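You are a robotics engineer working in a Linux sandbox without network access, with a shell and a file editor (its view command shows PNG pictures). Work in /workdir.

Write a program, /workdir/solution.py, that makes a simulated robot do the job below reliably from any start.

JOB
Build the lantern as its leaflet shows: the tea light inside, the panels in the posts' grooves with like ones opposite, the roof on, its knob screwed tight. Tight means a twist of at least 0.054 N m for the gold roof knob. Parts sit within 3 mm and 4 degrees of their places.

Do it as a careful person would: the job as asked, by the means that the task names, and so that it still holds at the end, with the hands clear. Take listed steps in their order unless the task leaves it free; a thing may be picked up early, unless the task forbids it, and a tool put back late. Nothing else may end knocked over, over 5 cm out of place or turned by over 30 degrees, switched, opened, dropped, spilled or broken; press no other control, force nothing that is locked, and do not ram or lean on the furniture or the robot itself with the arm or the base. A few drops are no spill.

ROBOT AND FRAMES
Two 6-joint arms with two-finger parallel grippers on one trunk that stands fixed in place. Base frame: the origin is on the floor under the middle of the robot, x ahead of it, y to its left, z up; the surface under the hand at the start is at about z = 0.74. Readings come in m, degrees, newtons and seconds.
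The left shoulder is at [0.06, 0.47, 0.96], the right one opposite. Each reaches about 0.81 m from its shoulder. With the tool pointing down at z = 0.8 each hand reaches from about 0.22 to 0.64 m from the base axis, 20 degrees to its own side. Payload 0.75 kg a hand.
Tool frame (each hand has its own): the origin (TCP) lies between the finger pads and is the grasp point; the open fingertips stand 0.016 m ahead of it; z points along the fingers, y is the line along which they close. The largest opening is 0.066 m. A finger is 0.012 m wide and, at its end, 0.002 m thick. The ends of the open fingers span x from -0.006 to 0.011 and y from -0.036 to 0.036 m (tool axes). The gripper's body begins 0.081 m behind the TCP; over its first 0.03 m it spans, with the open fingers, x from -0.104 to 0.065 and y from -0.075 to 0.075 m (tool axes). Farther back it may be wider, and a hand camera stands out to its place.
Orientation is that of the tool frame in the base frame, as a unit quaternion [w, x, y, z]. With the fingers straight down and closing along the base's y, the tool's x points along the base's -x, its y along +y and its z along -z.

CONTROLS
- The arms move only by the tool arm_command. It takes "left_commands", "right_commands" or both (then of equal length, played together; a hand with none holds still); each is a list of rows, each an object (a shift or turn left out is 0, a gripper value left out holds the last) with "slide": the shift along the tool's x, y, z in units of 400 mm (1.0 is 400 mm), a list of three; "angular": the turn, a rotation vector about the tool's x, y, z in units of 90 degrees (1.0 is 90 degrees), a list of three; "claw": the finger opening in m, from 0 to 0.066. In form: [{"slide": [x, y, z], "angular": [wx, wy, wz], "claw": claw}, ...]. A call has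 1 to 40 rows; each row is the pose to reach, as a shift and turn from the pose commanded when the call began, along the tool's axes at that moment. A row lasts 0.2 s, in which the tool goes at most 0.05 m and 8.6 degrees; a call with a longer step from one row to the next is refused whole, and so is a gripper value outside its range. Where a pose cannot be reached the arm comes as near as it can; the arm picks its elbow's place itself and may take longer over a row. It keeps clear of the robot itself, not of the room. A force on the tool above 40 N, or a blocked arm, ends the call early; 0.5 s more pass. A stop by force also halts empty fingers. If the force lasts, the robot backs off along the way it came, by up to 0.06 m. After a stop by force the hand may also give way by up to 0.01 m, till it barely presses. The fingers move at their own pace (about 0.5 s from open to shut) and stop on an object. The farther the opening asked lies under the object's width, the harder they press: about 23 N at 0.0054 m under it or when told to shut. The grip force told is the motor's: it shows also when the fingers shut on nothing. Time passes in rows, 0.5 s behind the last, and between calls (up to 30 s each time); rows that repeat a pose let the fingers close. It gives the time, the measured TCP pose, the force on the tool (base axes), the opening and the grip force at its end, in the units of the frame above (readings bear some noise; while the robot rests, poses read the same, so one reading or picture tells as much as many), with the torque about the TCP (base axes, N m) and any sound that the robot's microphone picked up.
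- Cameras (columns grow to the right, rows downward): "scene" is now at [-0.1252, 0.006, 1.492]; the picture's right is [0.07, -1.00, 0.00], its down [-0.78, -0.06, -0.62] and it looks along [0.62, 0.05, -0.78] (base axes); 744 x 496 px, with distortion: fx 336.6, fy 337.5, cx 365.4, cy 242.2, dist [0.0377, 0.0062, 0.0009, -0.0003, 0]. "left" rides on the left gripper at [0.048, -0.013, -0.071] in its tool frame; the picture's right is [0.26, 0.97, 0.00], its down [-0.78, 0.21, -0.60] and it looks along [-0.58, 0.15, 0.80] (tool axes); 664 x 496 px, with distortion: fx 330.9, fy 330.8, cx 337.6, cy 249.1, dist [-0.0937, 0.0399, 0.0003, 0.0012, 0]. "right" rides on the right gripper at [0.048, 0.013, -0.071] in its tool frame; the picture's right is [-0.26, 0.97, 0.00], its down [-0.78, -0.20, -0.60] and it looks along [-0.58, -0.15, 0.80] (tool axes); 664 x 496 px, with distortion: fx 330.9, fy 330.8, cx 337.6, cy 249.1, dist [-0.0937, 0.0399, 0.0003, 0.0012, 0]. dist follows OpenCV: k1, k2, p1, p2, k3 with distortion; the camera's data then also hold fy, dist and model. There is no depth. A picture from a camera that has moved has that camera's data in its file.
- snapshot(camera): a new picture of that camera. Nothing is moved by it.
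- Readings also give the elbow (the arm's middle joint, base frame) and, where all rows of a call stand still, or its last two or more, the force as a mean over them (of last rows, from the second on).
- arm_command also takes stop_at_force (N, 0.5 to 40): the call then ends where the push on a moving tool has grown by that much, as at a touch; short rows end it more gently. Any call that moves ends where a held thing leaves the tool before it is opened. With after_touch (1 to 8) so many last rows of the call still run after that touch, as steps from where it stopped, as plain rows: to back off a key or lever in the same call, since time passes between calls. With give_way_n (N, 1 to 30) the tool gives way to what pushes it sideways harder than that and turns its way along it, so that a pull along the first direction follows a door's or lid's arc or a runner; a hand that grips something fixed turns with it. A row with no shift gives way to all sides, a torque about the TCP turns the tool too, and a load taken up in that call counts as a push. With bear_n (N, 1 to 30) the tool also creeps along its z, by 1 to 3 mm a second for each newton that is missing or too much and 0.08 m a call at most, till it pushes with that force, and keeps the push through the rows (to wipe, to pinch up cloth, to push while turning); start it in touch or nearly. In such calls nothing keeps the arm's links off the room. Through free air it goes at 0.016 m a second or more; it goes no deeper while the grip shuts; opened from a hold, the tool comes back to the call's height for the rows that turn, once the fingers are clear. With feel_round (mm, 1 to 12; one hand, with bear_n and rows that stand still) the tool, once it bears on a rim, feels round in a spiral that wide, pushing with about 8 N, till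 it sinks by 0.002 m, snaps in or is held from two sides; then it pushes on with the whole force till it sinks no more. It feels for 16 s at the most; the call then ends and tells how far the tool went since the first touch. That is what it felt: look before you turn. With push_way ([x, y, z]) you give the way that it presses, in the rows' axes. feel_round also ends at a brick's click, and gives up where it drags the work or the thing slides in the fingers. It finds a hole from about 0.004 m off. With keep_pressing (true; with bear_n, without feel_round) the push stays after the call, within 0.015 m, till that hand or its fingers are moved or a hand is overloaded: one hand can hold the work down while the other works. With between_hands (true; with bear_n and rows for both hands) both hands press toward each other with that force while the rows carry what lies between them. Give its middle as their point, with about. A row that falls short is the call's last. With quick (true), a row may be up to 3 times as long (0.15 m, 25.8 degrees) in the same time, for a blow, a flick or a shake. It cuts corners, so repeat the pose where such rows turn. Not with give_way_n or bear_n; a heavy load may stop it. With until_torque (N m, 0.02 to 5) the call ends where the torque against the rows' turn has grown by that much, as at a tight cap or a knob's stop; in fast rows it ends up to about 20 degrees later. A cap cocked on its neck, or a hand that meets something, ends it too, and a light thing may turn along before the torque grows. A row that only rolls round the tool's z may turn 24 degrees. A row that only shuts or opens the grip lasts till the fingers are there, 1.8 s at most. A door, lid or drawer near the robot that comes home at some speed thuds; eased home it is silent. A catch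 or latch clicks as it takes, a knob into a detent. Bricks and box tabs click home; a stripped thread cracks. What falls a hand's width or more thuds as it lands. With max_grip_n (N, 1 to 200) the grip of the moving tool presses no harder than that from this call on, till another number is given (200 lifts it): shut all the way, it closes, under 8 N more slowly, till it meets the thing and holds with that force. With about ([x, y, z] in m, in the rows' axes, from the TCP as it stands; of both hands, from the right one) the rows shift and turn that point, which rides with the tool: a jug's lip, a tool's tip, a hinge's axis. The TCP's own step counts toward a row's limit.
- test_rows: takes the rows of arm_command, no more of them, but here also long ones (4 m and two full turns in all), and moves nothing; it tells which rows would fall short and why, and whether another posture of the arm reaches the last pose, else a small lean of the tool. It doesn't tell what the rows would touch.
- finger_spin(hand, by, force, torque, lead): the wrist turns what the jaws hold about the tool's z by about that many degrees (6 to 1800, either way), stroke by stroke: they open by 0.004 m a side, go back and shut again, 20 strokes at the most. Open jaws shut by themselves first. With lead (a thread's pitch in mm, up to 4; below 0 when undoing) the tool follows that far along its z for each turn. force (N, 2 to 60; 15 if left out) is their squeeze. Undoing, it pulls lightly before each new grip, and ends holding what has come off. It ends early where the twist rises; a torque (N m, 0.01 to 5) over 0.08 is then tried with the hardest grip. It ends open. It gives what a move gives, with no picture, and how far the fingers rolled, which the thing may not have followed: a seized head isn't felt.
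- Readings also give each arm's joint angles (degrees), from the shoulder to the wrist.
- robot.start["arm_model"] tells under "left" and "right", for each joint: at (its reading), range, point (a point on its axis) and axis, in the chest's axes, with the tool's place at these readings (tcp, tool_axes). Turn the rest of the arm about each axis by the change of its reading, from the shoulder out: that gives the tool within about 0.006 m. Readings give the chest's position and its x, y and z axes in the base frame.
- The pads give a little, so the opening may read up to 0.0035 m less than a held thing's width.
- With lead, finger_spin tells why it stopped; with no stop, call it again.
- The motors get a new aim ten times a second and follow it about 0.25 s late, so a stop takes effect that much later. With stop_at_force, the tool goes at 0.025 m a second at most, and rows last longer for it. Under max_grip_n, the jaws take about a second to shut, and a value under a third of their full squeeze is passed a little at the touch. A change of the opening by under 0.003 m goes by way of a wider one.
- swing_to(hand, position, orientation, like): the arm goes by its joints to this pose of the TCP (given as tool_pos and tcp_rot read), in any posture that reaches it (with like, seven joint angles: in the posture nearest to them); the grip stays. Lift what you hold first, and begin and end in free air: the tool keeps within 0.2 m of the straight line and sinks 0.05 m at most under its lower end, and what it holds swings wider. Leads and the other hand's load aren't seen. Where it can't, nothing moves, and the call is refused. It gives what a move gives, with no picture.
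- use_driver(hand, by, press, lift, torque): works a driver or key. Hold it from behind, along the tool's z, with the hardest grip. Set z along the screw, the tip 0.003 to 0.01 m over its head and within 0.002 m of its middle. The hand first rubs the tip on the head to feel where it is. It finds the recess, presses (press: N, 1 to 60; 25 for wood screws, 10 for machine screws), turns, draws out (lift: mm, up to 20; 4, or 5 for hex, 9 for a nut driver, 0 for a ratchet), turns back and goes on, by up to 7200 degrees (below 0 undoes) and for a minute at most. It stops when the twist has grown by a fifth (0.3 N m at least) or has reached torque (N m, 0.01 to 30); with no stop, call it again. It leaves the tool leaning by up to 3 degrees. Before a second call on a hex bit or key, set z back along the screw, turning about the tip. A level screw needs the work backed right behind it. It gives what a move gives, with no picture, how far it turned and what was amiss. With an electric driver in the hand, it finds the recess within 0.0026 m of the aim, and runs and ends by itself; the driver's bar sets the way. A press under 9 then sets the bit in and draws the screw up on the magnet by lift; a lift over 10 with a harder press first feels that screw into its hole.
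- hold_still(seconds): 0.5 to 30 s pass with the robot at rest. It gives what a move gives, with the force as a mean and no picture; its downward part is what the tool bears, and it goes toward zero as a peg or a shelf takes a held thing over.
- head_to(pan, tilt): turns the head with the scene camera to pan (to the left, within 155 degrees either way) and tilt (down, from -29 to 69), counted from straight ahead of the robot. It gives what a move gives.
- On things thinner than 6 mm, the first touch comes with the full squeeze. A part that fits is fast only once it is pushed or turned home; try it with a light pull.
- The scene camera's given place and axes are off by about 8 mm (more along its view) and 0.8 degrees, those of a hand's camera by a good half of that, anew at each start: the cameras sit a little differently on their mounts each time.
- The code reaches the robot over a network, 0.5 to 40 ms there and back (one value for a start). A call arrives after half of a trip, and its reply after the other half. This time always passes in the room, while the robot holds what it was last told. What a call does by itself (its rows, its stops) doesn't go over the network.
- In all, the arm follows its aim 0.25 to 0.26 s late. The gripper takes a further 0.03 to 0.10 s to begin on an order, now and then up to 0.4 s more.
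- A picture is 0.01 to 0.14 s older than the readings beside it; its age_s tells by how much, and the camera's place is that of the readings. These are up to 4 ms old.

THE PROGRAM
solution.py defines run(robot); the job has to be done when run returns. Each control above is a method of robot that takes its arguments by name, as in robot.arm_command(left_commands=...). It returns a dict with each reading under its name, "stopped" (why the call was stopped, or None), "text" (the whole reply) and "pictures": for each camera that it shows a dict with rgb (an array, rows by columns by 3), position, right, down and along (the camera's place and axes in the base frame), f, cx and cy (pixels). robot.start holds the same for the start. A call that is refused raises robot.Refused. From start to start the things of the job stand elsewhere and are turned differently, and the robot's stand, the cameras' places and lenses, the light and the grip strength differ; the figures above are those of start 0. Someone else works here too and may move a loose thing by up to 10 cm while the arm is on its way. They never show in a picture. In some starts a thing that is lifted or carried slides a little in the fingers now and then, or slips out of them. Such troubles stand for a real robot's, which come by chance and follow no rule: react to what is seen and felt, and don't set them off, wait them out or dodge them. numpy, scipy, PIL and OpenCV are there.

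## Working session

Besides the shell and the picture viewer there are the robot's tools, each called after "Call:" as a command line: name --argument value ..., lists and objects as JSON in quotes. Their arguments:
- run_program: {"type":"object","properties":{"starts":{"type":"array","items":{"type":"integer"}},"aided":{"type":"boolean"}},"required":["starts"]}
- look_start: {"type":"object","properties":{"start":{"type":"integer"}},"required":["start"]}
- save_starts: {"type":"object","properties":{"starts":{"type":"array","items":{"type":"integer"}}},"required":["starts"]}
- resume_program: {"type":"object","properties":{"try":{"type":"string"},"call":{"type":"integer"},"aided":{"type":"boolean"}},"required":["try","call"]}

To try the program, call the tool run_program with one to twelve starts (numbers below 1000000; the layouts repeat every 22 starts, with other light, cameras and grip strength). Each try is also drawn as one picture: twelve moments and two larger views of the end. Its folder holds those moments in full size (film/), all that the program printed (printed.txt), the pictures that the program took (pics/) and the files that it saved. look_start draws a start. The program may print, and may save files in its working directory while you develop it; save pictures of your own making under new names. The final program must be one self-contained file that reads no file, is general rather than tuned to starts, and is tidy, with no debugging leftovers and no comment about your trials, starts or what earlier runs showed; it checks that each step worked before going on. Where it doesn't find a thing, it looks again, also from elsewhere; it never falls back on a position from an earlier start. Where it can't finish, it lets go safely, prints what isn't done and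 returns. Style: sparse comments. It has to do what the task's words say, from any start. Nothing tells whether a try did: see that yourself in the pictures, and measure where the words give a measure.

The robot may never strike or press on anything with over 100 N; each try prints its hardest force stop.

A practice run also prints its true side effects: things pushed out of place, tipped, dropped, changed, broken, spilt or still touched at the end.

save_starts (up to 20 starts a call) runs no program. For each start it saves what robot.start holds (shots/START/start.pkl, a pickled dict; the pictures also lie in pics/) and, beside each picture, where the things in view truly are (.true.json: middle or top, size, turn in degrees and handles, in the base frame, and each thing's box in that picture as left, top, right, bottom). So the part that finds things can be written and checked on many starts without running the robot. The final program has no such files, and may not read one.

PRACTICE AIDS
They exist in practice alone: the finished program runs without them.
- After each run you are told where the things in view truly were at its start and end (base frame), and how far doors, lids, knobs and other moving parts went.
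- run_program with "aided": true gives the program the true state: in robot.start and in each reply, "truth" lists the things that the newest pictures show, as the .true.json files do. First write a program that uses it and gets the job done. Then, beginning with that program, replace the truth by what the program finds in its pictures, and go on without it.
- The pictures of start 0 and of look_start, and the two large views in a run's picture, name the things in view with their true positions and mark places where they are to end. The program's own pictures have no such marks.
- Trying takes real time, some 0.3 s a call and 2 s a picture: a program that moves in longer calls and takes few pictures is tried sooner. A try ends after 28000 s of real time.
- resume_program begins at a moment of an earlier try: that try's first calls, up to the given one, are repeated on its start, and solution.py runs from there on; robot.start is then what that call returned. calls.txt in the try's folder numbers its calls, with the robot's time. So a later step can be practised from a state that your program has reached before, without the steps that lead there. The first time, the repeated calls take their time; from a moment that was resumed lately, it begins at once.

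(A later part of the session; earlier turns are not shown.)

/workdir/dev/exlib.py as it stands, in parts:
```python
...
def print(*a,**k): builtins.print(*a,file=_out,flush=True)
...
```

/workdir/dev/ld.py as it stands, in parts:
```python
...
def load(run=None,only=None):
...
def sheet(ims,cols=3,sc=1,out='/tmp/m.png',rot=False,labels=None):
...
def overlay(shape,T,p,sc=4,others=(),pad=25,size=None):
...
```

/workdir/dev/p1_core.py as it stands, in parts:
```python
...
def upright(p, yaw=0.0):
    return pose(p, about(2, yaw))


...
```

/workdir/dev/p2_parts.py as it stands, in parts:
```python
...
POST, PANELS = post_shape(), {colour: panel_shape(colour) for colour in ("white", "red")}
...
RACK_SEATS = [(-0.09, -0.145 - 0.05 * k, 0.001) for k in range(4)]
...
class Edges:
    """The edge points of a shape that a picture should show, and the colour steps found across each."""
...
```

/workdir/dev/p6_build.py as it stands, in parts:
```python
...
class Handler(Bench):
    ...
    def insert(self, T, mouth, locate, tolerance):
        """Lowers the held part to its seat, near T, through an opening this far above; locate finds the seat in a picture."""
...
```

```bash
cd /workdir/dev; cat p6_build.py
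```

```text
# ---------------------------------------------------------------- the work place

WORK_PLACE, LONGEST_SLIDE = np.array([0.39, -0.25]), np.array([0.078, 0.33])
BOARD_DRAG, HOLD_OPENING = 11.0, 0.032
STANDING_POST, STANDING_PANEL = play((1, 1, 2), (0.6, 0.6, 0)), play((0.5, 2, 1), (0.7, 2.5, 0))
ANYHOW = play((3, 3, 4), (3, 3, 5))
# points of the board to look at, and the compass direction to look along
VIEWS = {"left": (((0.04, 0.03), -30), ((0.0, 0.06), -110), ((0.12, 0.24), 100), ((-0.08, 0.25), 170)),
         "right": (((0.04, -0.03), 30), ((0.0, -0.06), 110), ((0.12, -0.22), -100), ((-0.08, -0.22), 170), ((-0.09, -0.2), -20))}


class Bench(Rig):
    """Knows what stands where, and moves the arms and the board among it."""

    def __init__(self, robot):
        super().__init__(robot)
        self.light, self.posts, self.panels, self.roof, self.knob = kit()
        self.parts = [self.light, *self.posts, *self.panels, self.roof, self.knob]
        self.loose = [self.roof, self.light, self.knob]
        self.base, self.arm = pose(NEST), self.right
        self.board = self.home = self.held = self.hold = None

    def things(self, *without):
        """Shapes and poses of all that stands on the board."""
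        return [(holder, np.eye(4)) for holder in HOLDERS] + [(BASE, self.base)] * (BASE not in without) + \
            [(part.shape, part.T) for part in self.parts if part.T is not None and part not in without and part is not self.held]

    def furniture(self, arm):
        return [(ROBOT_STAND, arm.stand()), (SURROUNDINGS, arm.told_stand @ self.home)]

    def obstacles(self, arm, *without):
        return self.things(*without) + self.furniture(arm) + [(PLATE, np.eye(4)), (TABLE, np.eye(4))]

    def other(self, arm):
        return self.left if arm is self.right else self.right

    def travel(self, arm, q, claw=None):
        load = None if self.held is None else moved(self.hold, self.held.outline)
        obstacles = self.obstacles(arm) + bulk(self.other(arm))
        self.follow(arm, plan_path(arm, q, max(arm.width, claw or 0), obstacles, load), claw)

    def park(self, *arms):
        for arm in arms:
            q = arm.solve(arm.stand() @ pose([0.29, -0.56 * arm.sign, 1.03], hand_axes(0)))[0]
            if np.abs(q - arm.q).max() > 5:
                self.travel(arm, q)

    def use(self, arm):
        """Takes the other arm out of this one's way."""
        self.park(self.other(arm))
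        self.arm = arm
        return arm

    def view(self, arm, point, side, *wanted):
        self.use(arm)
        self.travel(arm, plan_view(arm, np.asarray(point), (0.27, 0.32), self.obstacles(arm), self.things(*wanted), side), 0.066)
        return self.look(arm)

    def overview(self):
        """A scene picture in the board's frame, and the board's pose in the robot's."""
        for pan in (0, -20, 20, 0):
            reply = self.robot.snapshot(camera="scene")
            pic = Picture(reply["pictures"]["scene"])
            board = locate_board(pic)
            keep(pic, None, reply)
            if board is not None:
                return pic, board
            self.robot.head_to(pan=pan, tilt=50)
        raise Trouble("the project board is not in view")

    # ---- finding the kit

    def survey(self):
        board = locate_board(Picture(self.robot.start["pictures"]["scene"]))
        self.anchor_board(self.overview()[1] if board is None else board)
        self.park(*sorted(self.arms, key=lambda arm: -abs(arm.tool()[1, 3])))
        pic, board = self.overview()
        self.anchor_board(board)
        pics = [pic] + [self.view(arm, (*xy, 0), side) for arm in self.arms for xy, side in VIEWS[arm.name]]
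        for post in self.posts:
            self.identify(post, [(POST, upright(post.T[:3, 3], yaw)) for yaw in QUARTERS], STANDING_POST, pics)
        for panel in self.panels:
            self.identify(panel, [(shape, panel.T) for shape in PANELS.values()], STANDING_PANEL, pics)
        for part in self.loose:
            self.settle(part, search(part, pics, self.things(part)))
        for part in self.loose:
            if part.T is None:
                self.find(part)

    def anchor_board(self, board):
        self.board = self.home = board
        for arm in self.arms:
            arm.told_stand = inv(board)

    def identify(self, part, kinds, spread, pics):
        """Tells which of these shapes and poses the part in a holder has."""
        things = self.things(part)
        for side in (0, 120, -120, None):
            views = best_pictures(part.shape, part.T, pics, things, 4)
            fits = [Fit(shape, T, spread, views, things) for shape, T in kinds]
            best = max(fits, key=lambda fit: fit.score - 0.55 * fit.seen)
            part.shape = kinds[fits.index(best)][0]
            note("kinds", np.array([fit.score - 0.55 * fit.seen for fit in fits]))
            if best.support > 0.4:
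                return self.settle(part, best)
            if side is not None:
                pics.append(self.view(self.left if part.T[1, 3] > 0 else self.right, moved(part.T, part.shape.middle), side, part))
        self.settle(part, None)

    def settle(self, part, fit):
        part.T, part.play = (fit.T, fit.given) if fit else (None, None)
        note("found", part.name, fit and show(fit.T), fit and fit.support)
        return fit is not None

    def find(self, part):
        """Looks for a part where it was last, where it was to go and where it came from, then all over the board."""
        things, pics, seen = self.things(part), [], []
        guesses = [T for T in (part.T, part.goal, part.origin) if T is not None]
        for guess in guesses:
            point = moved(guess, part.shape.middle)
            if all(np.linalg.norm((point - other)[:2]) > 0.05 for other in seen):
                arm = self.left if moved(self.board, point)[1] > 0.05 else self.right
                pics += [self.view(arm, point, side, part) for side in (70, -70)]
                seen.append(point)
            fits = [Fit(part.shape, T, ANYHOW, best_pictures(part.shape, T, pics, things, 2), things) for T in guesses]
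            for fit in fits:
                note("local fit", show(fit.T), fit.support, fit.seen)
            fit = max(fits, key=merit)
            fit = search(part, pics, things, max(merit(fit) - 0.1, 0.6)) or fit
            if merit(fit) > 0.6:
                return self.settle(part, fit)
        self.park(self.arm, self.other(self.arm))
        pics.append(self.overview()[0])
        for arm in (self.right, self.left):
            pics += [self.view(arm, (*xy, 0), side) for xy, side in VIEWS[arm.name]]
            if self.settle(part, search(part, pics, things, 0.55 if arm is self.right else 0.4)):
                return
        raise Trouble("the " + part.name + " is nowhere to be seen")

    # ---- sliding the board

    def work_place(self, across=1):
        """The board's pose at which the right arm reaches everything with a well bent elbow."""
        way = np.maximum(WORK_PLACE - self.home[:2, 3], -LONGEST_SLIDE) * [1, across]
        return upright(self.home[:3, 3] + np.r_[way, 0])

    def hinders_slide(self, part):
        """Whether a loose part would not ride along on the board, or is in the way of a hand."""
        if tilt_of(part.T) > 3 or (np.abs(part.T[:2, 3]) > BOARD[:2] / 2 - 0.008).any() \
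                or ROBOT_STAND.distance(np.eye(4), moved(self.work_place() @ part.T, part.outline)).min() < 0.008:
            return True
        M, fixed = inv(self.board) @ self.work_place(), self.things(*self.loose)
        return any(self.plan_hold(arm, M, fixed + [(part.shape, part.T)])[0] > self.plan_hold(arm, M, fixed)[0] + 1.5
                   for arm in self.arms)

    def fetchable(self, part, goals):
        """Whether the right arm can take a part to one of these goals once the board is at the work place."""
        arm = copy.copy(self.right)
        arm.told_stand = inv(self.work_place())
        return plan_move(arm, part, goals, self.obstacles(arm, part), 0.03)[0] < 4.5

    def slide_board(self, target):
        """Grips the two outer panel stands and slides the board to this pose in the robot's frame."""
        for _ in range(4):
            M = inv(self.board) @ target
            if np.linalg.norm(M[:2, 3]) < 0.02 and abs(yaw_of(M)) < 4:
                return
            holds = {arm: self.plan_hold(arm, M, self.things())[1] for arm in (self.arm, self.other(self.arm))}
            if any(T is None for T in holds.values()):
                raise Trouble("there is no room to take hold of the board")
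            for arm, T in holds.items():
                self.travel(arm, arm.solve(shifted(T, 0.05 * UP))[0], HOLD_OPENING)
                self.look(arm)
            try:
                for arm, T in holds.items():
                    self.glide(arm, shifted(T, 0.008 * UP))
                    self.glide(arm, T, 0.004)
                    note("at hold", gap(T, arm.tool()) * U6)
                self.drag_board(M)
            except Trouble as trouble:
                print("Sliding the board:", trouble)
            self.command({arm: np.linspace(arm.aim, arm.relax(), 4) for arm in self.arms})
            self.command({arm: [arm.aim] for arm in self.arms}, HOLD_OPENING)
            for arm in self.arms:
                self.lift(arm, 0.14, 0.02)
            board = self.overview()[1]
            for arm in self.arms:
                arm.rebase(inv(self.board) @ board)
            self.board = board
        raise Trouble("the board does not slide")

    def plan_hold(self, arm, M, things):
        """The cost and tool pose with which this hand best grips its stand for a move of the board by M."""
        x, y, _ = max(STAND_SEATS, key=lambda seat: -arm.sign * seat[1])
        things, furniture = things[len(HOLDERS):], self.furniture(arm)
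        best, least = None, np.inf
        for lean, out in itertools.product(range(0, 45, 5), np.arange(-0.02, 0.0251, 0.0025)):
            T = pose((x, y - arm.sign * out, 0.004 + lean * 1e-4), hand_axes(90 * arm.sign, lean)) @ pose((-PAD[0], 0, -0.016))
            q, room = arm.solve(np.vstack([raised(T, (0, 0.015, 0.03, 0.06)), [M @ T]]))
            free = min(clearance(arm, q[:4], HOLD_OPENING, things).min(), clearance(arm, q, HOLD_OPENING, furniture).min() + 0.002)
            cost = tightness(free, 0.02) + 0.2 * strain(q, room).mean() + 5 * abs(out)
            if room.min() > 0 and cost < least:
                best, least = T, cost
        return least, best

    def drag_board(self, M):
        """Moves the board slowly, so that nothing rattles; the trailing hand pushes and neither pulls off its stand."""
        way = gap(np.eye(4), M)
        steps = math.ceil(max(np.linalg.norm(way[3:]), 0.3 * abs(way[2])) / 0.004)
        x, y, _ = unit(way[3:]) * BOARD_DRAG
        self.command({arm: [arm.aim] for arm in self.arms}, 0)
        paths = {arm: arm.solve(np.array([twist(way * k / steps) for k in range(steps + 1)]) @ arm.tool())[0] for arm in self.arms}
        for rows in [[0] * 4] + [range(k, min(k + 12, steps) + 1) for k in range(0, steps, 12)]:
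            if not all(0.015 < arm.width < 0.024 for arm in self.arms):
                raise Trouble("a hand has lost its stand")
            self.command({arm: arm.aims_for(path[rows][1:], path[rows][0], (x / 2, arm.sign * (2 + max(arm.sign * y, 0)), 2))
                          for arm, path in paths.items()})
            note("  push", *[x for arm, path in paths.items() for x in (gap(arm.tool(path[rows][-1]), arm.tool())[3:] * 1e3, arm.force.round(), arm.width * 1e3)])


# ---------------------------------------------------------------- taking and placing

class Handler(Bench):
    """Takes parts up, carries them and puts them down with the arm in use."""

    def pick(self, part, goals, rise, options=None, care=1.0, slack=0.0012):
        """Takes the part in a grip that suits one of the goals, which becomes the part's goal."""
        arm, confirmed = self.arm, False
        for _ in range(5):
            cost, grip, part.goal = plan_move(arm, part, goals, self.obstacles(arm, part), rise, options, care)
            if grip is None:
                raise OutOfReach("the " + part.name + " is out of reach")
            note("plan", arm.name, part.name, cost, show(part.T), "->", show(part.goal), "lean", -math.degrees(math.asin(grip[2, 0])), "q", arm.solve(part.goal @ grip)[0].round(), moved(grip, PAD) * 1e3)
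            planned = part.T
            self.travel(self.use(arm), arm.solve(shifted(planned @ grip, 0.04 * UP))[0], part.opening)
            fit = Fit(part.shape, planned, part.play, [self.look(arm)], self.things(part))
            note("close fit", show(fit.T), fit.support, fit.seen)
            if merit(fit) > 0.45:
                part.T = fit.T
            elif not confirmed:
                self.find(part)
                confirmed = np.linalg.norm(part.T[:3, 3] - planned[:3, 3]) < 0.004
                continue
            if np.linalg.norm(gap(planned, part.T) * ([0.06] * 3 + [1] * 3)) < 0.006:
                break
        else:
            raise Trouble("the " + part.name + " does not stay in place")
        T = part.T @ grip
        self.glide(arm, shifted(T, 0.015 * UP))
        self.hover(arm, T, PAD * UP, LEVEL / slack, 4)
        self.grip(arm, 0)
        note("width", arm.width * 1e3, gap(T, arm.tool()) * U6)
        if not part.fills(arm.width):
            raise Trouble("the " + part.name + " was not gripped")
        self.held, self.hold = part, pose(moved(inv(arm.tool()), T[:3, 3]) * [1, 0, 1]) @ inv(grip)
        part.origin = part.T
        self.lift(arm, 0.03, 0.008)
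        self.track()

    def let_go(self, opening):
        arm = self.arm
        if arm.push.any():
            self.follow(arm, [arm.q], free=False)
        if self.held:
            self.held.T, self.held = self.carried(), None
        self.grip(arm, opening)
        self.lift(arm, 0.045)

    def carried(self):
        return self.arm.tool() @ self.hold

    def over(self, T, height):
        """The tool pose that has the held part this far above T."""
        return shifted(T, height * UP) @ inv(self.hold)

    def carry(self, T, height, step=0.007):
        """Moves the held part straight to this height above T, and tells how far off it stays."""
        self.glide(self.arm, self.over(T, height), step, free=False)
        note("  carry", height * 1e3, gap(shifted(T, height * UP), self.carried()) * U6, self.arm.force.round(), round(self.arm.width * 1e3, 1))
        return self.carried()[:3, 3] - T[:3, 3] - height * UP

    def track(self):
        """Looks how the held part sits in the fingers."""
        pic, part = self.look(self.arm), self.held
        R, p = self.hold[:3, :3], self.hold[:3, 3]
        to_part = np.block([[R.T, np.zeros((3, 3))], [-R.T @ np.cross(np.eye(3), p), R.T]])
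        best = None
        for k in (1, 3.5, 7):
            fit = Fit(part.shape, self.carried(), to_part @ play((1.2, 2.5 * k, 1.2), (1.5 * k, 0.6, 1.5 * k), PAD), [pic], self.things())
            if best is None or fit.score > 1.03 * best.score and fit.support > best.support:
                best, used = fit, k
            elif best.support > 0.62:
                break
        note("held fit", used, gap(self.hold, inv(self.arm.tool()) @ best.T) * U6, best.support, best.seen)
        if merit(best) < 0.35 or not part.fills(self.arm.width):
            raise Trouble("the " + part.name + " is not seen in the fingers")
        self.hold = inv(self.arm.tool()) @ best.T
        return pic

    def refit(self, shape, T, spread, pic, *without):
        """Where a thing that should be near T shows in the picture."""
        fit = Fit(shape, T, spread, [pic], self.things(*without) + ([(self.held.shape, self.carried())] if self.held else []))
        note("refit", gap(T, fit.T) * U6, fit.support, fit.seen)
        return fit.T if merit(fit) > 0.45 else T

    def insert(self, T, mouth, locate, tolerance):
        """Lowers the held part to its seat, near T, through an opening this far above; locate finds the seat in a picture."""
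        self.travel(self.arm, self.arm.solve(self.over(T, mouth + 0.028))[0])
        for _ in range(12):
            T = locate(self.track())
            self.hover(self.arm, self.over(T, mouth + 0.003), self.hold[:3, 3], tolerance)
            T = locate(self.track())
            if np.linalg.norm(tolerance @ (self.carried() - T)[:3, 3]) > 1:
                self.hover(self.arm, self.over(T, mouth + 0.003), self.hold[:3, 3], tolerance)
            if self.enters(T, mouth, locate) and self.sinks(T, mouth):
                return T
            self.carry(T, mouth + 0.012, 0.008)
        raise Trouble("the " + self.held.name + " does not go in")

    def enters(self, T, mouth, locate):
        """Dips the held part into the opening and tells whether it met nothing."""
        arm, free = self.arm, self.arm.force[2]
        short = self.carry(T, mouth - 0.005, 0.003)[2]
        note("  probe", gap(shifted(T, (mouth - 0.005) * UP), self.carried()) * U6, free, arm.force.round())
        if short > 0.002 and self.held in self.posts:
            self.wiggle(arm)
            short = self.carried()[2, 3] - T[2, 3] - mouth + 0.005
            note("  wiggled", gap(shifted(T, (mouth - 0.005) * UP), self.carried()) * U6, arm.force.round())
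        if short > (0.0012 if arm.force[2] > free + 3.5 else 0.0028):
            return False
        if self.held not in self.panels:
            return True
        # a panel that catches turns in the fingers or tips a post before any force shows
        hold, seat = self.hold, locate(self.track())
        slip = np.linalg.norm(moved(hold, self.held.outline) - moved(self.hold, self.held.outline), axis=1).max()
        note("slip", slip * 1e3, gap(T, seat) * U6)
        return slip < 0.002 and np.linalg.norm(gap(T, seat)[3:]) < 0.0012

    def sinks(self, T, mouth):
        """Lowers the held part in stages and presses it home; False as soon as it meets anything on the way."""
        arm = self.arm
        for height in (0.08, 0.06, 0.04, 0.02, 0.01, 0.002):
            if height < mouth - 0.007:
                off = self.carry(T, height)
                if height > 0.002 and max(off[2], np.linalg.norm(off[:2])) > 0.004:
                    return False
        for force in (3, 7):
            self.lift(arm, max(T[2, 3] - self.carried()[2, 3], -0.002), 0.001, free=False, push=-force * UP)
            note("  press", force, gap(T, self.carried()) * U6, arm.force.round())
            if self.carried()[2, 3] - T[2, 3] < 0.0015:
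                return True
            self.track()
        return self.carried()[2, 3] - T[2, 3] < 0.003

    def set_down(self, T):
        part = self.held
        self.travel(self.arm, self.arm.solve(self.over(T, 0.03))[0])
        self.track()
        self.hover(self.arm, self.over(T, 0.018), self.hold[:3, 3], LEVEL / 0.001, 3)
        for height in (0.01, 0.004, -0.0005):
            if self.carry(T, height, 0.003)[2] > 0.004:
                break
        self.let_go(part.opening)

    def free_spots(self, part):
        """Places on the board with room for a loose part and the fingers, the handiest first."""
        xy = np.array(list(itertools.product(np.arange(-0.13, 0.14, 0.02), np.arange(-0.1, 0.3, 0.02))))
        points = part.outline + np.c_[xy, np.zeros(len(xy))][:, None]
        room = np.min([shape.distance(T, points).min(1) for shape, T in self.things(part)], 0)
        costs = np.linalg.norm(xy - part.spot, axis=1) + 4 * np.maximum(0.04 - room, 0)
        costs[(room < 0.008) | (np.abs(points[..., :2]) > BOARD[:2] / 2 + 0.004).any((1, 2))
              | (np.linalg.norm(xy - part.T[:2, 3], axis=1) < 0.03)] = np.inf
        while costs.min() < np.inf:
            best = xy[costs.argmin()]
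            yield np.r_[best, 0]
            costs[np.linalg.norm(xy - best, axis=1) < 0.035] = np.inf

    def set_aside(self, part):
        """Stands a loose part on a free spot of the board, with whichever arm does that best."""
        for spot in () if self.held else itertools.islice(self.free_spots(part), 6):
            goals = part.turns(pose(spot))
            costs = [plan_move(arm, part, goals, self.obstacles(arm, part), 0.03, care=0.2)[0] for arm in self.arms]
            note("aside", part.name, spot * 1e3, np.array(costs))
            if min(costs) < np.inf:
                self.use(self.arms[int(np.argmin(costs))])
                self.pick(part, goals, 0.03, care=0.2)
                break
        if not self.held:
            raise OutOfReach("no arm reaches the " + part.name)
        self.set_down(part.goal)
        spread = play((0, 0, 3 * (part is self.roof)), (3, 3, 0))
        self.settle(part, Fit(part.shape, part.goal, spread, [self.look(self.arm)], self.things(part)))

    def bring_near(self, part):
        """Sets a part aside, if need be with the board pulled straight in so that both arms reach across it."""
        try:
            self.set_aside(part)
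        except OutOfReach:
            self.slide_board(self.work_place(across=0))
            self.find(part)
            self.set_aside(part)

    def recover(self, part):
        """After a mishap: keeps the part if it is still held, else frees the hand and looks for it."""
        arm = self.arm
        if self.held:
            self.grip(arm, 0)
            if part.fills(arm.width):
                return self.lift(arm, 0.015, 0.005, free=False)
            part.T, self.held = self.carried(), None
            part.T[2, 3] = level_at(part.T[:2, 3])
        self.let_go(max(part.opening, arm.width))
        self.find(part)
```

```bash
cd /workdir/dev; cat p5_find.py p7_job.py; cat ld.py st.py o.sh mk.sh
```

```text
# ---------------------------------------------------------------- finding things

def locate_board(pic):
    """The board's pose in the robot's frame, or None; the scene picture is then placed in the board's frame."""
    value = pic.blue().astype(np.float32) - (likeness(pic.hue, HUES["wood"]) > 0.3)
    cell, best = 0.006, (0, None)
    grid = np.stack(np.meshgrid(np.arange(-0.45, 0.45, cell), np.arange(-0.85, 0.85, cell), 0, indexing="ij"), -1)[:, :, 0]
    for yaw in range(-45, 46, 3):
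        points = moved(upright([0.5, 0, TABLE_HEIGHT + BOARD[2]], yaw), grid)
        uv = pic.project(points)
        cover = cv2.blur(sample(value, uv) * pic.inside(uv), tuple(int(n) for n in BOARD[1::-1] / cell))
        if cover.max() > best[0]:
            best = cover.max(), upright(points[np.unravel_index(cover.argmax(), cover.shape)], yaw)
    if best[0] < 0.15:
        return None
    fit = Fit(PLATE_TOP, best[1], play((0.8, 0.8, 2), (10, 10, 6)), [pic])
    note("board", best[0], fit.support, fit.seen, fit.T[:3, 3], yaw_of(fit.T), tilt_of(fit.T))
    if fit.support < 0.3:
        return None
    pic.T = inv(fit.T) @ pic.told
    eye, way = pic.told[:3, 3], fit.T[:3, 3] - pic.told[:3, 3]
    return upright(eye + way * (best[1][2, 3] - eye[2]) / way[2], yaw_of(fit.T))


def silhouettes(pic, things):
    mask = np.zeros(pic.rgb.shape[:2], np.uint8)
    for shape, T in things:
        for solid in shape.solids:
            points = moved(T, solid)
            if ((points - pic.T[:3, 3]) @ pic.T[:3, 2]).min() > 0.02:
                cv2.fillConvexPoly(mask, cv2.convexHull(pic.project(points).round().astype(np.int32)), 1)
    return cv2.dilate(mask, np.ones((3, 3), np.uint8)) > 0


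def level_at(xy):
    return np.where((np.abs(xy) < BOARD[:2] / 2).all(-1), 0, -BOARD[2])


def likely_places(part, pics, things, count=4):
    """Places where the pictures agree on a patch of the part's colour and size."""
    colour, height, radius = part.patch
    xy = np.stack(np.meshgrid(np.arange(-0.28, 0.3, 0.003), np.arange(-0.48, 0.5, 0.003), indexing="ij"), -1)
    points = np.dstack([xy, level_at(xy) + height])
    total, weight = np.zeros(xy.shape[:2]), np.full(xy.shape[:2], 0.7)
    for pic in pics:
        free = ~pic.robot & ~silhouettes(pic, things)
        like = likeness(pic.hue, HUES[colour]) * free
        if colour == "white":
            like *= np.clip(pic.soft.min(2) / 45 - 1.5, 0, 1)
        sums = cv2.integral(np.dstack([like, free]).astype(np.float32), sdepth=cv2.CV_64F)
        depth = (points - pic.T[:3, 3]) @ pic.T[:3, 2]
        uv, r = pic.project(points) + 0.5, pic.K[0, 0] * radius / np.maximum(depth, 0.05)

        def within(scale):
            low, high = (np.clip(uv + s * scale * r[..., None], 0, free.shape[::-1]).round().astype(int) for s in (-1, 1))
            return sums[high[..., 1], high[..., 0]] - sums[low[..., 1], high[..., 0]] \
                - sums[high[..., 1], low[..., 0]] + sums[low[..., 1], low[..., 0]]

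        core, rim = within(0.65), within(1.6) - within(1.15)
        share = np.minimum(core[..., 1] / (1.3 * r) ** 2, 1) * np.minimum(rim[..., 1] / (1.5 * r) ** 2, 1) * (depth > 0.05)
        total += share * (core[..., 0] / (core[..., 1] + 1) - rim[..., 0] / (rim[..., 1] + 1))
        weight += share
    score, places = total / weight, []
    while len(places) < count and score.max() > 0.12:
        places.append(xy[np.unravel_index(score.argmax(), score.shape)])
        note("   place", part.name, places[-1] * 1e3, score.max())
        score[np.linalg.norm(xy - places[-1], axis=2) < 1.5 * radius] = 0
    return places


def resting_poses(part, xy):
    """Ways in which a loose part may stand at this place, each with the spread to allow for."""
    _, height, radius = part.patch
    over = np.abs(xy) - BOARD[:2] / 2
    square = part.symmetry == 90
    slack = 2 + 80 * radius
    for yaw in (0, 30, 60) if square else (0,):
        yield upright(np.r_[xy, level_at(xy)], yaw), play((0, 0, 10 * square), (slack, slack, 0))
        if abs(over.max()) < radius:
            tip = spin(np.cross(UP, unit(np.r_[np.sign(xy) * (over > -radius), 0])) * math.atan2(BOARD[2], 1.3 * radius))
            R = tip @ about(2, yaw)
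            yield pose(np.r_[xy, height - 0.004] - R[:, 2] * height, R), play((5, 5, 10 * square), (slack, slack, 2), UP * height)


def best_pictures(shape, T, pics, things, count=3):
    def worth(pic):
        edges = Edges(shape, T, pic, things)
        return (edges.weight * (sample(pic.robot.view(np.uint8), edges.uv[None])[0] == 0)).sum() if len(edges.uv) else 0

    return sorted(pics, key=worth, reverse=True)[:count]


def merit(fit):
    return fit.support * min(1.0, fit.seen / 30) ** 0.5


def search(part, pics, things, most=0.4):
    """The best fit of a loose part to the pictures, wherever it lies, or None."""
    best = None
    for xy in likely_places(part, pics, things) if part.patch else ():
        poses = list(resting_poses(part, xy))
        views = best_pictures(part.shape, poses[0][0], pics, things)
        for T, spread in poses:
            fit = Fit(part.shape, T, spread, views, things)
            worth = merit(fit) * (1 if tilt_of(T) < 0.1 else 0.9)
            note("     fit", show(fit.T), fit.support, fit.seen)
            if worth > most:
                best, most = fit, worth
        if best and most > 0.6:
            break
    return best


# ---------------------------------------------------------------- the lantern

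LIGHT_SEAT, POST_SEAT, PANEL_SEAT, POST_TOP, ROOF_SEAT = 0.012, 0.005, 0.018, 0.118, 0.1115
KNOB_SEAT, THREAD_START, STUD_TOP, KNOB_WAIST = 0.0505, 0.0574, 0.0585, 0.0165
WIND, PITCH, TWIST = 120.0, 1.0, 0.12
RESTING_ROOF = play((1, 1, 1), (0.8, 0.8, 1.2))


class Builder(Handler):
    def fit_part(self, part, goals, mouth, spread):
        """Fetches a part and seats it at one of the goals, which are given in the base's frame."""
        if self.held is not part:
            self.use(self.right)
            self.pick(part, [self.base @ T for T in goals], mouth + 0.028)
        goal = min(goals, key=lambda T: np.abs(self.base @ T - part.goal).max())

        def on_base(pic):
            self.base = self.refit(BASE, self.base, play((0, 0, 0.3), (0.4, 0.4, 0)), pic, BASE)
            return self.base @ goal

        def in_grooves(pic):
            T, mouths = self.base @ goal, []
            for side in (-1, 1):
                post = min(self.posts, key=lambda p: np.linalg.norm(p.T[:3, 3] - moved(T, (0, 0.042 * side, 0))))
                seen = self.refit(POST, post.T, play((0.4, 0.4, 1), (0.4, 0.4, 0)), pic, post)
                mouths.append(min(moved(seen, [(-0.0065, 0, 0.113), (0, -0.0065, 0.113)]), key=lambda p: np.linalg.norm(p - T[:3, 3])))
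            x, y, _ = mouths[1] - mouths[0]
            return upright(np.r_[np.mean(mouths, 0)[:2], T[2, 3]], math.degrees(math.atan2(-x, y)))

        T = self.base @ goal
        if part in self.panels:
            part.seat = self.insert(T, mouth, in_grooves, T[:3, :2].T / [[0.0006], [0.001]])
        else:
            part.seat = self.insert(T, mouth, on_base, LEVEL / 0.0006)
        self.let_go(part.width + 0.012)
        fit = Fit(part.shape, part.seat, spread, [self.look(self.arm)], self.things(part))
        note("check", part.name, gap(part.seat, fit.T) * U6, fit.support, fit.seen)
        part.T, part.play = fit.T, spread
        if merit(fit) < 0.4 or not part.seated(fit.T):
            raise Trouble("the " + part.name + " is not in its place")

    def vacant(self, goals):
        taken = np.array([part.T[:2, 3] for part in self.parts if part.done] + [(1, 1)])
        return [T for T in goals if np.linalg.norm(taken - (self.base @ T)[:2, 3], axis=1).min() > 0.01]

    def put_light(self, light):
        self.fit_part(light, light.turns(pose(UP * LIGHT_SEAT)), BASE_TOP - LIGHT_SEAT, play((4, 4, 0), (1.5, 1.5, 2)))

    def put_post(self, post):
        goals = [upright(np.r_[0.042 * corner, POST_SEAT], 90 * k) for k, corner in enumerate(CORNERS)]
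        self.fit_part(post, self.vacant(goals), BASE_TOP - POST_SEAT, play((1.5, 1.5, 2), (0.5, 0.5, 4)))

    def put_panel(self, panel):
        yaw = 0 if panel.shape is PANELS["white"] else 90
        goals = [upright((0, 0, 0), yaw + turn) @ pose((0.042, 0, PANEL_SEAT)) for turn in (0, 180)]
        self.fit_part(panel, [T for goal in self.vacant(goals) for T in panel.turns(goal)], POST_TOP - PANEL_SEAT,
                      play((1, 1.5, 1), (1, 1, 4)))

    def put_roof(self, roof):
        self.fit_part(roof, roof.turns(pose(UP * ROOF_SEAT)), POST_TOP - ROOF_SEAT, play((2, 2, 2), (2, 2, 3)))

    # ---- the knob

    def put_knob(self, knob):
        if self.held or np.linalg.norm(knob.T[:3, 3] - moved(self.roof.T, THREAD_START * UP)) > 0.01:
            self.start_thread(knob)
        self.tighten(knob)

    def wound_back(self, point, target):
        """The upright tool pose, with the wrist wound back for a stroke, that has a point of the tool at the target."""
        arm, yaw = self.right, 0.0
        for _ in range(2):
            T = pose(target - hand_axes(yaw) @ point, hand_axes(yaw))
            yaw += wrap(arm.solve(T)[0][5] + WIND)
        return pose(target - hand_axes(yaw) @ point, hand_axes(yaw))

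    def start_thread(self, knob):
        """Sets the knob on the stud and turns it until a light pull lifts the roof along."""
        arm, roof = self.right, self.roof
        if not self.held:
            self.use(arm)
            self.pick(knob, knob.turns(roof.T @ pose(STUD_TOP * UP)), 0.02, SCREWING_GRIPS, slack=0.0005)

        def above(height):
            return self.wound_back(self.hold[:3, 3], moved(roof.T, (STUD_TOP + height) * UP))

        self.travel(arm, arm.solve(above(0.025))[0])
        for _ in range(8):
            for _ in range(2):
                roof.T = self.refit(ROOF, roof.T, RESTING_ROOF, self.track(), roof)
                if np.linalg.norm((above(0.006) - arm.tool())[:3, 3] / [0.0006, 0.0006, 0.002]) > 1:
                    self.hover(arm, above(0.006), self.hold[:3, 3], LEVEL / 0.0005)
            note("knob hold", self.hold[:3, 3] * 1e3, tilt_of(self.hold))
            self.glide(arm, above(-0.003), 0.003, free=False)
            note("  on stud", moved(inv(roof.T), self.carried()[:3, 3]) * 1e3, arm.force.round())
            self.roll(arm, WIND)
            note("  turned", moved(inv(roof.T), self.carried()[:3, 3]) * 1e3, arm.force.round(), arm.torque)
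            self.lift(arm, 0.004, 0.002, free=False)
            pulled = self.refit(ROOF, shifted(roof.T, 0.002 * UP), play((1, 1, 1), (0.8, 0.8, 2.5)), self.track(), roof)
            height = moved(inv(pulled), self.carried()[:3, 3])[2]
            note("  pulled", moved(inv(roof.T), self.carried()[:3, 3]) * 1e3, height * 1e3, arm.force.round())
            if height < STUD_TOP - 0.0007:
                self.lift(arm, roof.T[2, 3] - pulled[2, 3] - 0.001, 0.002, free=False)
                self.follow(arm, [arm.q], free=False)
                knob.T, self.held = roof.T @ pose(height * UP), None
                return
            self.lift(arm, 0.008, 0.004, free=False)
            self.roll(arm, -WIND)
        raise Trouble("the knob's thread does not take")

    def tighten(self, knob):
        """Spins the knob down, centring on it anew every two turns, until it lies on the roof and resists the twist."""
        arm, roof, pad, tight = self.right, self.roof, PAD * UP, False
        if np.linalg.norm(moved(arm.tool(), pad) - knob.T[:3, 3]) > 0.025:
            self.travel(self.use(arm), arm.solve(self.wound_back(pad, moved(knob.T, 0.05 * UP)))[0], knob.opening)
        for _ in range(10):
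            self.grip(arm, knob.opening)
            self.roll(arm, -WIND)
            pic = self.look(arm)
            height = moved(inv(roof.T), knob.T[:3, 3])[2]
            roof.T = self.refit(ROOF, roof.T, RESTING_ROOF, pic, roof)
            knob.T = self.refit(KNOB, roof.T @ pose(height * UP), play((0, 0, 0), (0.5, 0.5, 2)), pic, knob)
            height, target = moved(inv(roof.T), knob.T[:3, 3])[2], moved(knob.T, KNOB_WAIST * UP)
            note("stroke", height * 1e3, (target - moved(arm.tool(), pad)) * 1e3, arm.torque)
            if tight and height < KNOB_SEAT + 0.001:
                knob.seat = roof.T @ pose(KNOB_SEAT * UP)
                return self.lift(arm, 0.05)
            if np.linalg.norm((target - moved(arm.tool(), pad)) / [0.0008, 0.0008, 0.0025]) > 1:
                self.hover(arm, self.wound_back(pad, target), pad, LEVEL / 0.0006)
            self.follow(arm, [arm.q], free=False)
            self.take(self.robot.finger_spin(hand=arm.name, by=720, force=10, torque=TWIST, lead=PITCH))
            hear(self.reply)
            note("  spun", (target - moved(arm.tool(), pad)) * 1e3, arm.q[5], arm.width * 1e3)
            tight = "torque asked for" in self.reply["text"]
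            self.anchor(arm)
        raise Trouble("the knob does not come down tight")

    # ---- the whole job

    def persist(self, part, step):
        """Tries a step again after each mishap; a loose part that is out of reach is first moved."""
        mishap = awkward = False
        for _ in range(8):
            try:
                if mishap:
                    self.recover(part)
                    mishap = False
                    if not self.held and part is not self.knob and part.seated(part.T):
                        return
                if awkward:
                    self.bring_near(part)
                    self.slide_board(self.work_place())
                    awkward = False
                return step(part)
            except OutOfReach as trouble:
                note("TROUBLE", trouble)
                if awkward or part not in self.loose or step in (self.set_aside, self.bring_near):
                    raise
                awkward = True
            except (Trouble, self.robot.Refused) as trouble:
                note("TROUBLE", trouble)
                print("Trying again:", trouble)
                mishap = True
        raise Trouble("the " + part.name + " could not be placed")

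    def prepare(self):
        """Moves loose parts that lie awkwardly, and slides the board to the work place."""
        goals = self.light.turns(self.base @ pose(UP * LIGHT_SEAT))
        for step, part in itertools.product((self.set_aside, self.bring_near), self.loose):
            if self.hinders_slide(part) or part is self.light and not self.fetchable(part, goals):
                with contextlib.suppress(OutOfReach):
                    self.persist(part, step)
        self.slide_board(self.work_place())

    def steps(self):
        panels = sorted(self.panels, key=lambda panel: panel.shape is PANELS["red"])
        return [(self.light, self.put_light), *((post, self.put_post) for post in self.posts),
                *((panel, self.put_panel) for panel in panels), (self.roof, self.put_roof), (self.knob, self.put_knob)]

    def place(self, part, step):
        self.persist(part, step)
        part.done = True
        if part in self.posts:
            part.T = upright(np.r_[part.T[:2, 3], POST_SEAT], yaw_of(part.T))

    def move_back(self):
        self.slide_board(shifted(self.home, [-0.008, -0.012, 0]))
        self.park(*self.arms)
import sys,glob,os
_src=''.join(open('/workdir/dev/'+f).read() for f in sorted(os.listdir('/workdir/dev')) if f[0]=='p' and f[1].isdigit() and f.endswith('.py'))+open('/workdir/dev/dbg.py').read()
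open('/tmp/all_%d.py'%os.getpid(),'w').write(_src)
exec(compile(_src,'/tmp/all_%d.py'%os.getpid(),'exec'))
def rundir(run=None):
    if run is None: return sorted(glob.glob('/workdir/runs/*/'),key=os.path.getmtime)[-1]
    return sorted(glob.glob(f'/workdir/runs/{run}*/'))[-1]
def load(run=None,only=None):
    out={}
    for f in sorted(glob.glob(rundir(run)+'pic[0-9]*.pkl')):
        n=int(f[-7:-4])
        if only and n not in only: continue
        d=pickle.load(open(f,'rb'))
        K=d['K']; p=Picture(dict(rgb=cv2.imdecode(d.pop('png'),1),f=K[0,0],fy=K[1,1],cx=K[0,2],cy=K[1,2],dist=d['dist'],right=[1,0,0],down=[0,1,0],along=[0,0,1],position=[0,0,0]))
        vars(p).update(d); p.number=n; out[n]=p
    return out
def sheet(ims,cols=3,sc=1,out='/tmp/m.png',rot=False,labels=None):
    o=[]
    for i,im in enumerate(ims):
        lab=labels[i] if labels else str(getattr(im,'number',''))
        im=getattr(im,'rgb',im)
        if rot: im=im[::-1,::-1]
        im=cv2.resize(im,None,fx=sc,fy=sc,interpolation=cv2.INTER_CUBIC if sc>1 else cv2.INTER_AREA)
        cv2.putText(im,lab,(4,14),0,0.5,(255,255,0),1); o.append(im)
    H=max(i.shape[0] for i in o);W=max(i.shape[1] for i in o)
    o=[np.pad(i,((0,H-i.shape[0]),(0,W-i.shape[1]),(0,0))) for i in o]
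    while len(o)%cols: o.append(np.zeros_like(o[0]))
    cv2.imwrite(out,np.vstack([np.hstack(o[i:i+cols]) for i in range(0,len(o),cols)])[...,::-1])
def ortho(p,T,u0,u1,v0,v1,res,gamma=1):
    """view of the plane z=0 of frame T; u right, v up"""
    U,V=np.meshgrid(np.arange(u0,u1,res)+res/2,np.arange(v1,v0,-res)-res/2)
    uv=p.project(moved(T,np.stack([U,V,0*U],-1))).astype(np.float32)
    im=cv2.remap(p.rgb,uv[...,0],uv[...,1],cv2.INTER_CUBIC)
    return (255*(im/255.)**gamma).astype(np.uint8)
def ticks(im,u0,u1,v0,v1,res,st):
    im=im.copy()
    for u in np.arange(math.ceil(u0/st)*st,u1,st):
        x=int(round((u-u0)/res)); im[::4,x:x+1]=(0,255,255); cv2.putText(im,'%g'%round(u*1e3,1),(x+1,im.shape[0]-3),0,0.35,(255,255,0),1)
    for v in np.arange(math.ceil(v0/st)*st,v1,st):
        y=int(round((v1-v)/res)); im[y:y+1,::4]=(0,255,255); cv2.putText(im,'%g'%round(v*1e3,1),(1,y-1),0,0.35,(255,255,0),1)
    return im
U6=np.array([57.3]*3+[1e3]*3)
def overlay(shape,T,p,sc=4,others=(),pad=25,size=None):
    e=Edges(shape,T,p,others)
    if not len(e.uv): return np.zeros((50,50,3),np.uint8)
    e.search(4)
    lo=np.maximum(e.uv.min(0)-pad,0).astype(int); hi=np.minimum(e.uv.max(0)+pad,p.rgb.shape[1::-1]).astype(int)
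    if size: sc=size/max(hi-lo)
    im=cv2.resize((255*(p.rgb[lo[1]:hi[1],lo[0]:hi[0]]/255.)**0.75).astype(np.uint8),None,fx=sc,fy=sc,interpolation=cv2.INTER_CUBIC)
    m=np.minimum(1,2*(e.strengths*np.exp(-0.5*e.offsets**2)).max(1))
    for uv,k,w,o in zip(e.uv,m,e.weight,e.open):
        c=(0,0,255) if not o or w==0 else (int(255*(1-k)),int(255*k),0)
        cv2.circle(im,tuple((((uv-lo+0.5)*sc-0.5)*16).round().astype(int).tolist()),16,c,-1,cv2.LINE_AA,4)
    return im[::-1,::-1].copy()
def show(T): return np.r_[T[:3,3]*1e3,yaw_of(T),tilt_of(T)]
if __name__=='__main__':
    n=list(map(int,sys.argv[4:])); P=load(None if sys.argv[1]=='-' else sys.argv[1],n)
    sheet([P[i] for i in n],int(sys.argv[2]),float(sys.argv[3]),rot=True)
import sys,re,glob,collections,numpy as np
np.set_printoptions(precision=2,suppress=True,linewidth=200)
H=collections.defaultdict(list); P=collections.defaultdict(list)
for f in sorted(glob.glob('/workdir/runs/%s*/out.txt'%sys.argv[1])):
    part=None; s=f.split('/')[-2]+' '; n=0; t0=0
    for l in open(f):
        if l.startswith('plan'): part=l.split()[2]
        m=re.match(r'  hover (\S+) \[(.*?)\]',l)
        if m: H[part,m[1]=='0'].append([float(x) for x in m[2].split()])
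        m=re.match(r'  probe \[(.*?)\] (\S+) \[(.*?)\]',l)
        if m: n+=1; P[part].append([float(x) for x in m[1].split()][3:])
        m=re.match(r'  wiggled \[(.*?)\]',l)
        if m: P['wiggle'].append([float(x) for x in m[1].split()][3:])
        m=re.match(r'=== state (\S+) call (\d+) t (\S+)',l)
        if m: s+='%s:%d/%.0fs '%(m[1],n,float(m[3])-t0); n=0; t0=float(m[3])
        if l.startswith('TROUBLE'): s+='T '
    print(s)
for k in sorted(H): a=np.array(H[k]); print(k,len(a),'mean',a.mean(0),'sd',a.std(0))
for k in P:
    a=np.array(P[k]); ok=a[:,2]<1.8; print(k,len(a),'ok',ok.sum(),'ok mean',a[ok].mean(0),a[ok].std(0),'caught',a[~ok].mean(0) if (~ok).any() else '')
#!/bin/bash
# o.sh RUN [from-state]
f=$(ls -d /workdir/runs/$1*/ | head -1)out.txt
if [ -n "$2" ]; then sed -n "/=== state $2 /,\$p" $f; else cat $f; fi | grep -v "^  pic\|^look .* miss \[" | cut -c1-200
#!/bin/bash
cd /workdir/dev; cat p[0-9]*.py dbg.py "$@" > ../solution.py
```

```bash
cd /workdir; for s in 6 18 1 3 5 15 16 21; do echo == $s; grep -m8 "^kinds" runs/032_start$s/out.txt | head -4;  grep -m4 "^found post" runs/032_start$s/out.txt; done; ls runs/032_start6 | head -20; df -h /workdir | tail -1
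```

```text
== 6
kinds [226.93  87.85  -7.66 129.75]
kinds [120.78  37.84  10.42  93.74]
kinds [-11.    87.75  29.34 -69.96]
kinds [17.06 14.16 10.32 13.65]
found post [ -90.16 -145.01    1.     -0.06    0.05] 0.826
found post [ -89.89 -194.92    1.     -0.38    0.04] 0.819
found post [ -90.04 -245.17    1.     90.65    0.08] 0.747
found post [ -90.13 -294.68    1.      6.66    0.55] 0.692
== 18
kinds [272.57 150.83  10.48 131.93]
kinds [141.61  64.95  29.44 107.57]
kinds [  0.81 107.58  40.6  -66.2 ]
kinds [15.13 13.63  8.95 12.74]
found post [ -90.01 -145.03    1.      0.32    0.04] 0.875
found post [ -90.12 -194.95    1.      0.12    0.14] 0.839
found post [ -90.19 -245.17    1.     90.82    0.14] 0.772
found post [ -90.62 -294.38    1.      5.02    0.28] 0.693
== 1
kinds [215.88 113.25   0.39 103.87]
kinds [121.86  30.72 -18.61  71.09]
kinds [ 21.41 119.13  57.92 -39.5 ]
kinds [  8.84 -51.03 -33.53  21.27]
found post [ -90.09 -144.99    1.      0.05    0.07] 0.844
found post [ -89.78 -194.92    1.     -0.19    0.08] 0.798
found post [ -90.15 -245.09    1.     90.72    0.1 ] 0.813
found post [ -90.09 -295.13    1.    -88.39    0.16] 0.632
== 3
kinds [268.   140.36   6.91 137.38]
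kinds [123.29  35.62 -15.54  72.11]
kinds [ 10.24 106.6   45.29 -51.43]
kinds [ -8.24 -61.28 -44.44  11.65]
found post [ -90.2  -144.94    1.      0.15    0.09] 0.877
found post [ -89.85 -194.91    1.     -0.33    0.09] 0.798
found post [ -90.19 -245.17    1.     90.82    0.09] 0.779
found post [ -90.07 -295.21    1.    -88.3     0.16] 0.594
== 5
kinds [255.39 110.38 -23.51 121.28]
kinds [129.24  42.38  -4.32  81.88]
kinds [  8.96 106.14  46.09 -50.63]
kinds [ 1.18 -4.52 25.83 34.22]
found post [ -90.13 -145.01    1.      0.15    0.06] 0.845
found post [ -89.85 -194.86    1.     -0.33    0.08] 0.797
found post [ -90.05 -245.2     1.     90.95    0.05] 0.778
found post [ -90.03 -295.18    1.    -88.87    0.06] 0.656
== 15
kinds [244.1   66.58 -36.6  139.53]
kinds [131.96  40.83  -1.51  85.97]
kinds [  6.83 101.16  33.83 -63.44]
kinds [ 8.96  1.11  0.82 15.54]
found post [ -90.19 -145.02    1.      0.12    0.06] 0.84
found post [ -89.83 -194.89    1.     -0.42    0.08] 0.829
found post [ -89.97 -245.05    1.     90.34    0.03] 0.771
found post [ -90.07 -294.93    1.    -87.44    0.19] 0.642
== 16
kinds [264.22  89.34 -18.48 160.15]
kinds [136.77  52.62  -0.98  86.81]
kinds [ 16.51 115.38  54.8  -44.1 ]
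kinds [ 0.68 -5.59  6.02 14.78]
found post [ -90.29 -144.96    1.      0.04    0.07] 0.86
found post [ -89.92 -194.88    1.     -0.74    0.01] 0.829
found post [ -90.08 -245.04    1.     90.      0.08] 0.799
found post [ -90.36 -295.25    1.    -88.25    0.3 ] 0.608
== 21
kinds [263.28 116.52  13.52 160.38]
kinds [159.16  61.09   5.43 101.95]
kinds [ 22.83 116.64  56.85 -36.6 ]
kinds [ -5.41 -55.43 -26.55  34.22]
found post [ -90.2  -144.97    1.      0.11    0.07] 0.862
found post [ -90.19 -194.85    1.     -0.34    0.14] 0.852
found post [ -90.   -245.02    1.     90.12    0.04] 0.791
found post [ -89.96 -295.19    1.    -89.43    0.12] 0.642
calls.txt
film
film.png
out.txt
pic001.pkl
pic002.pkl
pic003.pkl
pic004.pkl
pic005.pkl
pic006.pkl
pic007.pkl
pic008.pkl
pic009.pkl
pic010.pkl
pic011.pkl
pic012.pkl
pic013.pkl
pic014.pkl
pic015.pkl
pic016.pkl
/dev/vda        252G  3.3G   78G   4% /
```

```bash
cd /workdir/dev; cat > /tmp/a.py <<'E'
import sys; sys.path.insert(0,'/workdir/dev')
from ld import *
P=load('032_start6',range(1,14))
T=upright(RACK_SEATS[3],-90)
others=[(POST,upright(s,y)) for s,y in zip(RACK_SEATS[:3],(0,0,90))]
ims=[];lab=[]
for n,p in P.items():
    if p.name=='scene': continue
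    e=Edges(POST,T,p,others)
    if len(e.uv)<10: continue
    ims.append(overlay(POST,T,p,others=others,size=420)); lab.append('%d %s %d'%(n,p.name,len(e.uv)))
    print(n,p.T[:3,3],len(e.uv))
sheet(ims,4,1,labels=lab)
E
python3 /tmp/a.py; grep -n "^plan right post" -A6 ../runs/032_start6/out.txt | tail -12
```

```text
8 [ 0.03 -0.19  0.25] 112
9 [ 0.02 -0.25  0.25] 517
10 [-0.23 -0.17  0.23] 677
13 [-0.14  0.06  0.1 ] 374
236-close fit [ -89.64 -294.41    1.      0.04    0.14] 0.428 266.469
237-look right miss [ 0.14 -0.03  0.07  0.28 -0.25 -0.44]
238-  pic 39
239-look right miss [ 0.1  -0.   -0.03 -0.24 -1.01 -0.22]
--
256:plan right post 2.289 [ -89.67 -294.63    1.3    -0.67    0.1 ] -> [82.39 42.04  5.    0.08  0.  ] lean 20.0 q [ 26.  36.  80.  18.  59. -75.] [ 0.  0. 84.]
257-look right miss [ 0.03  0.12  0.05  0.5  -0.12  0.11]
258-  pic 41
259-close fit [ -96.89 -294.86    3.66   -1.48    4.29] 0.375 301.957
260-  hover 0 [ 0.02 -0.27 -0.08] [ 2. -1.  3.]
261-width 15.1 [-0.14 -0.21  0.07 -0.13  0.69 -0.12]
262-look right miss [ 0.07  0.06  0.03  0.25 -0.19 -0.08]
```

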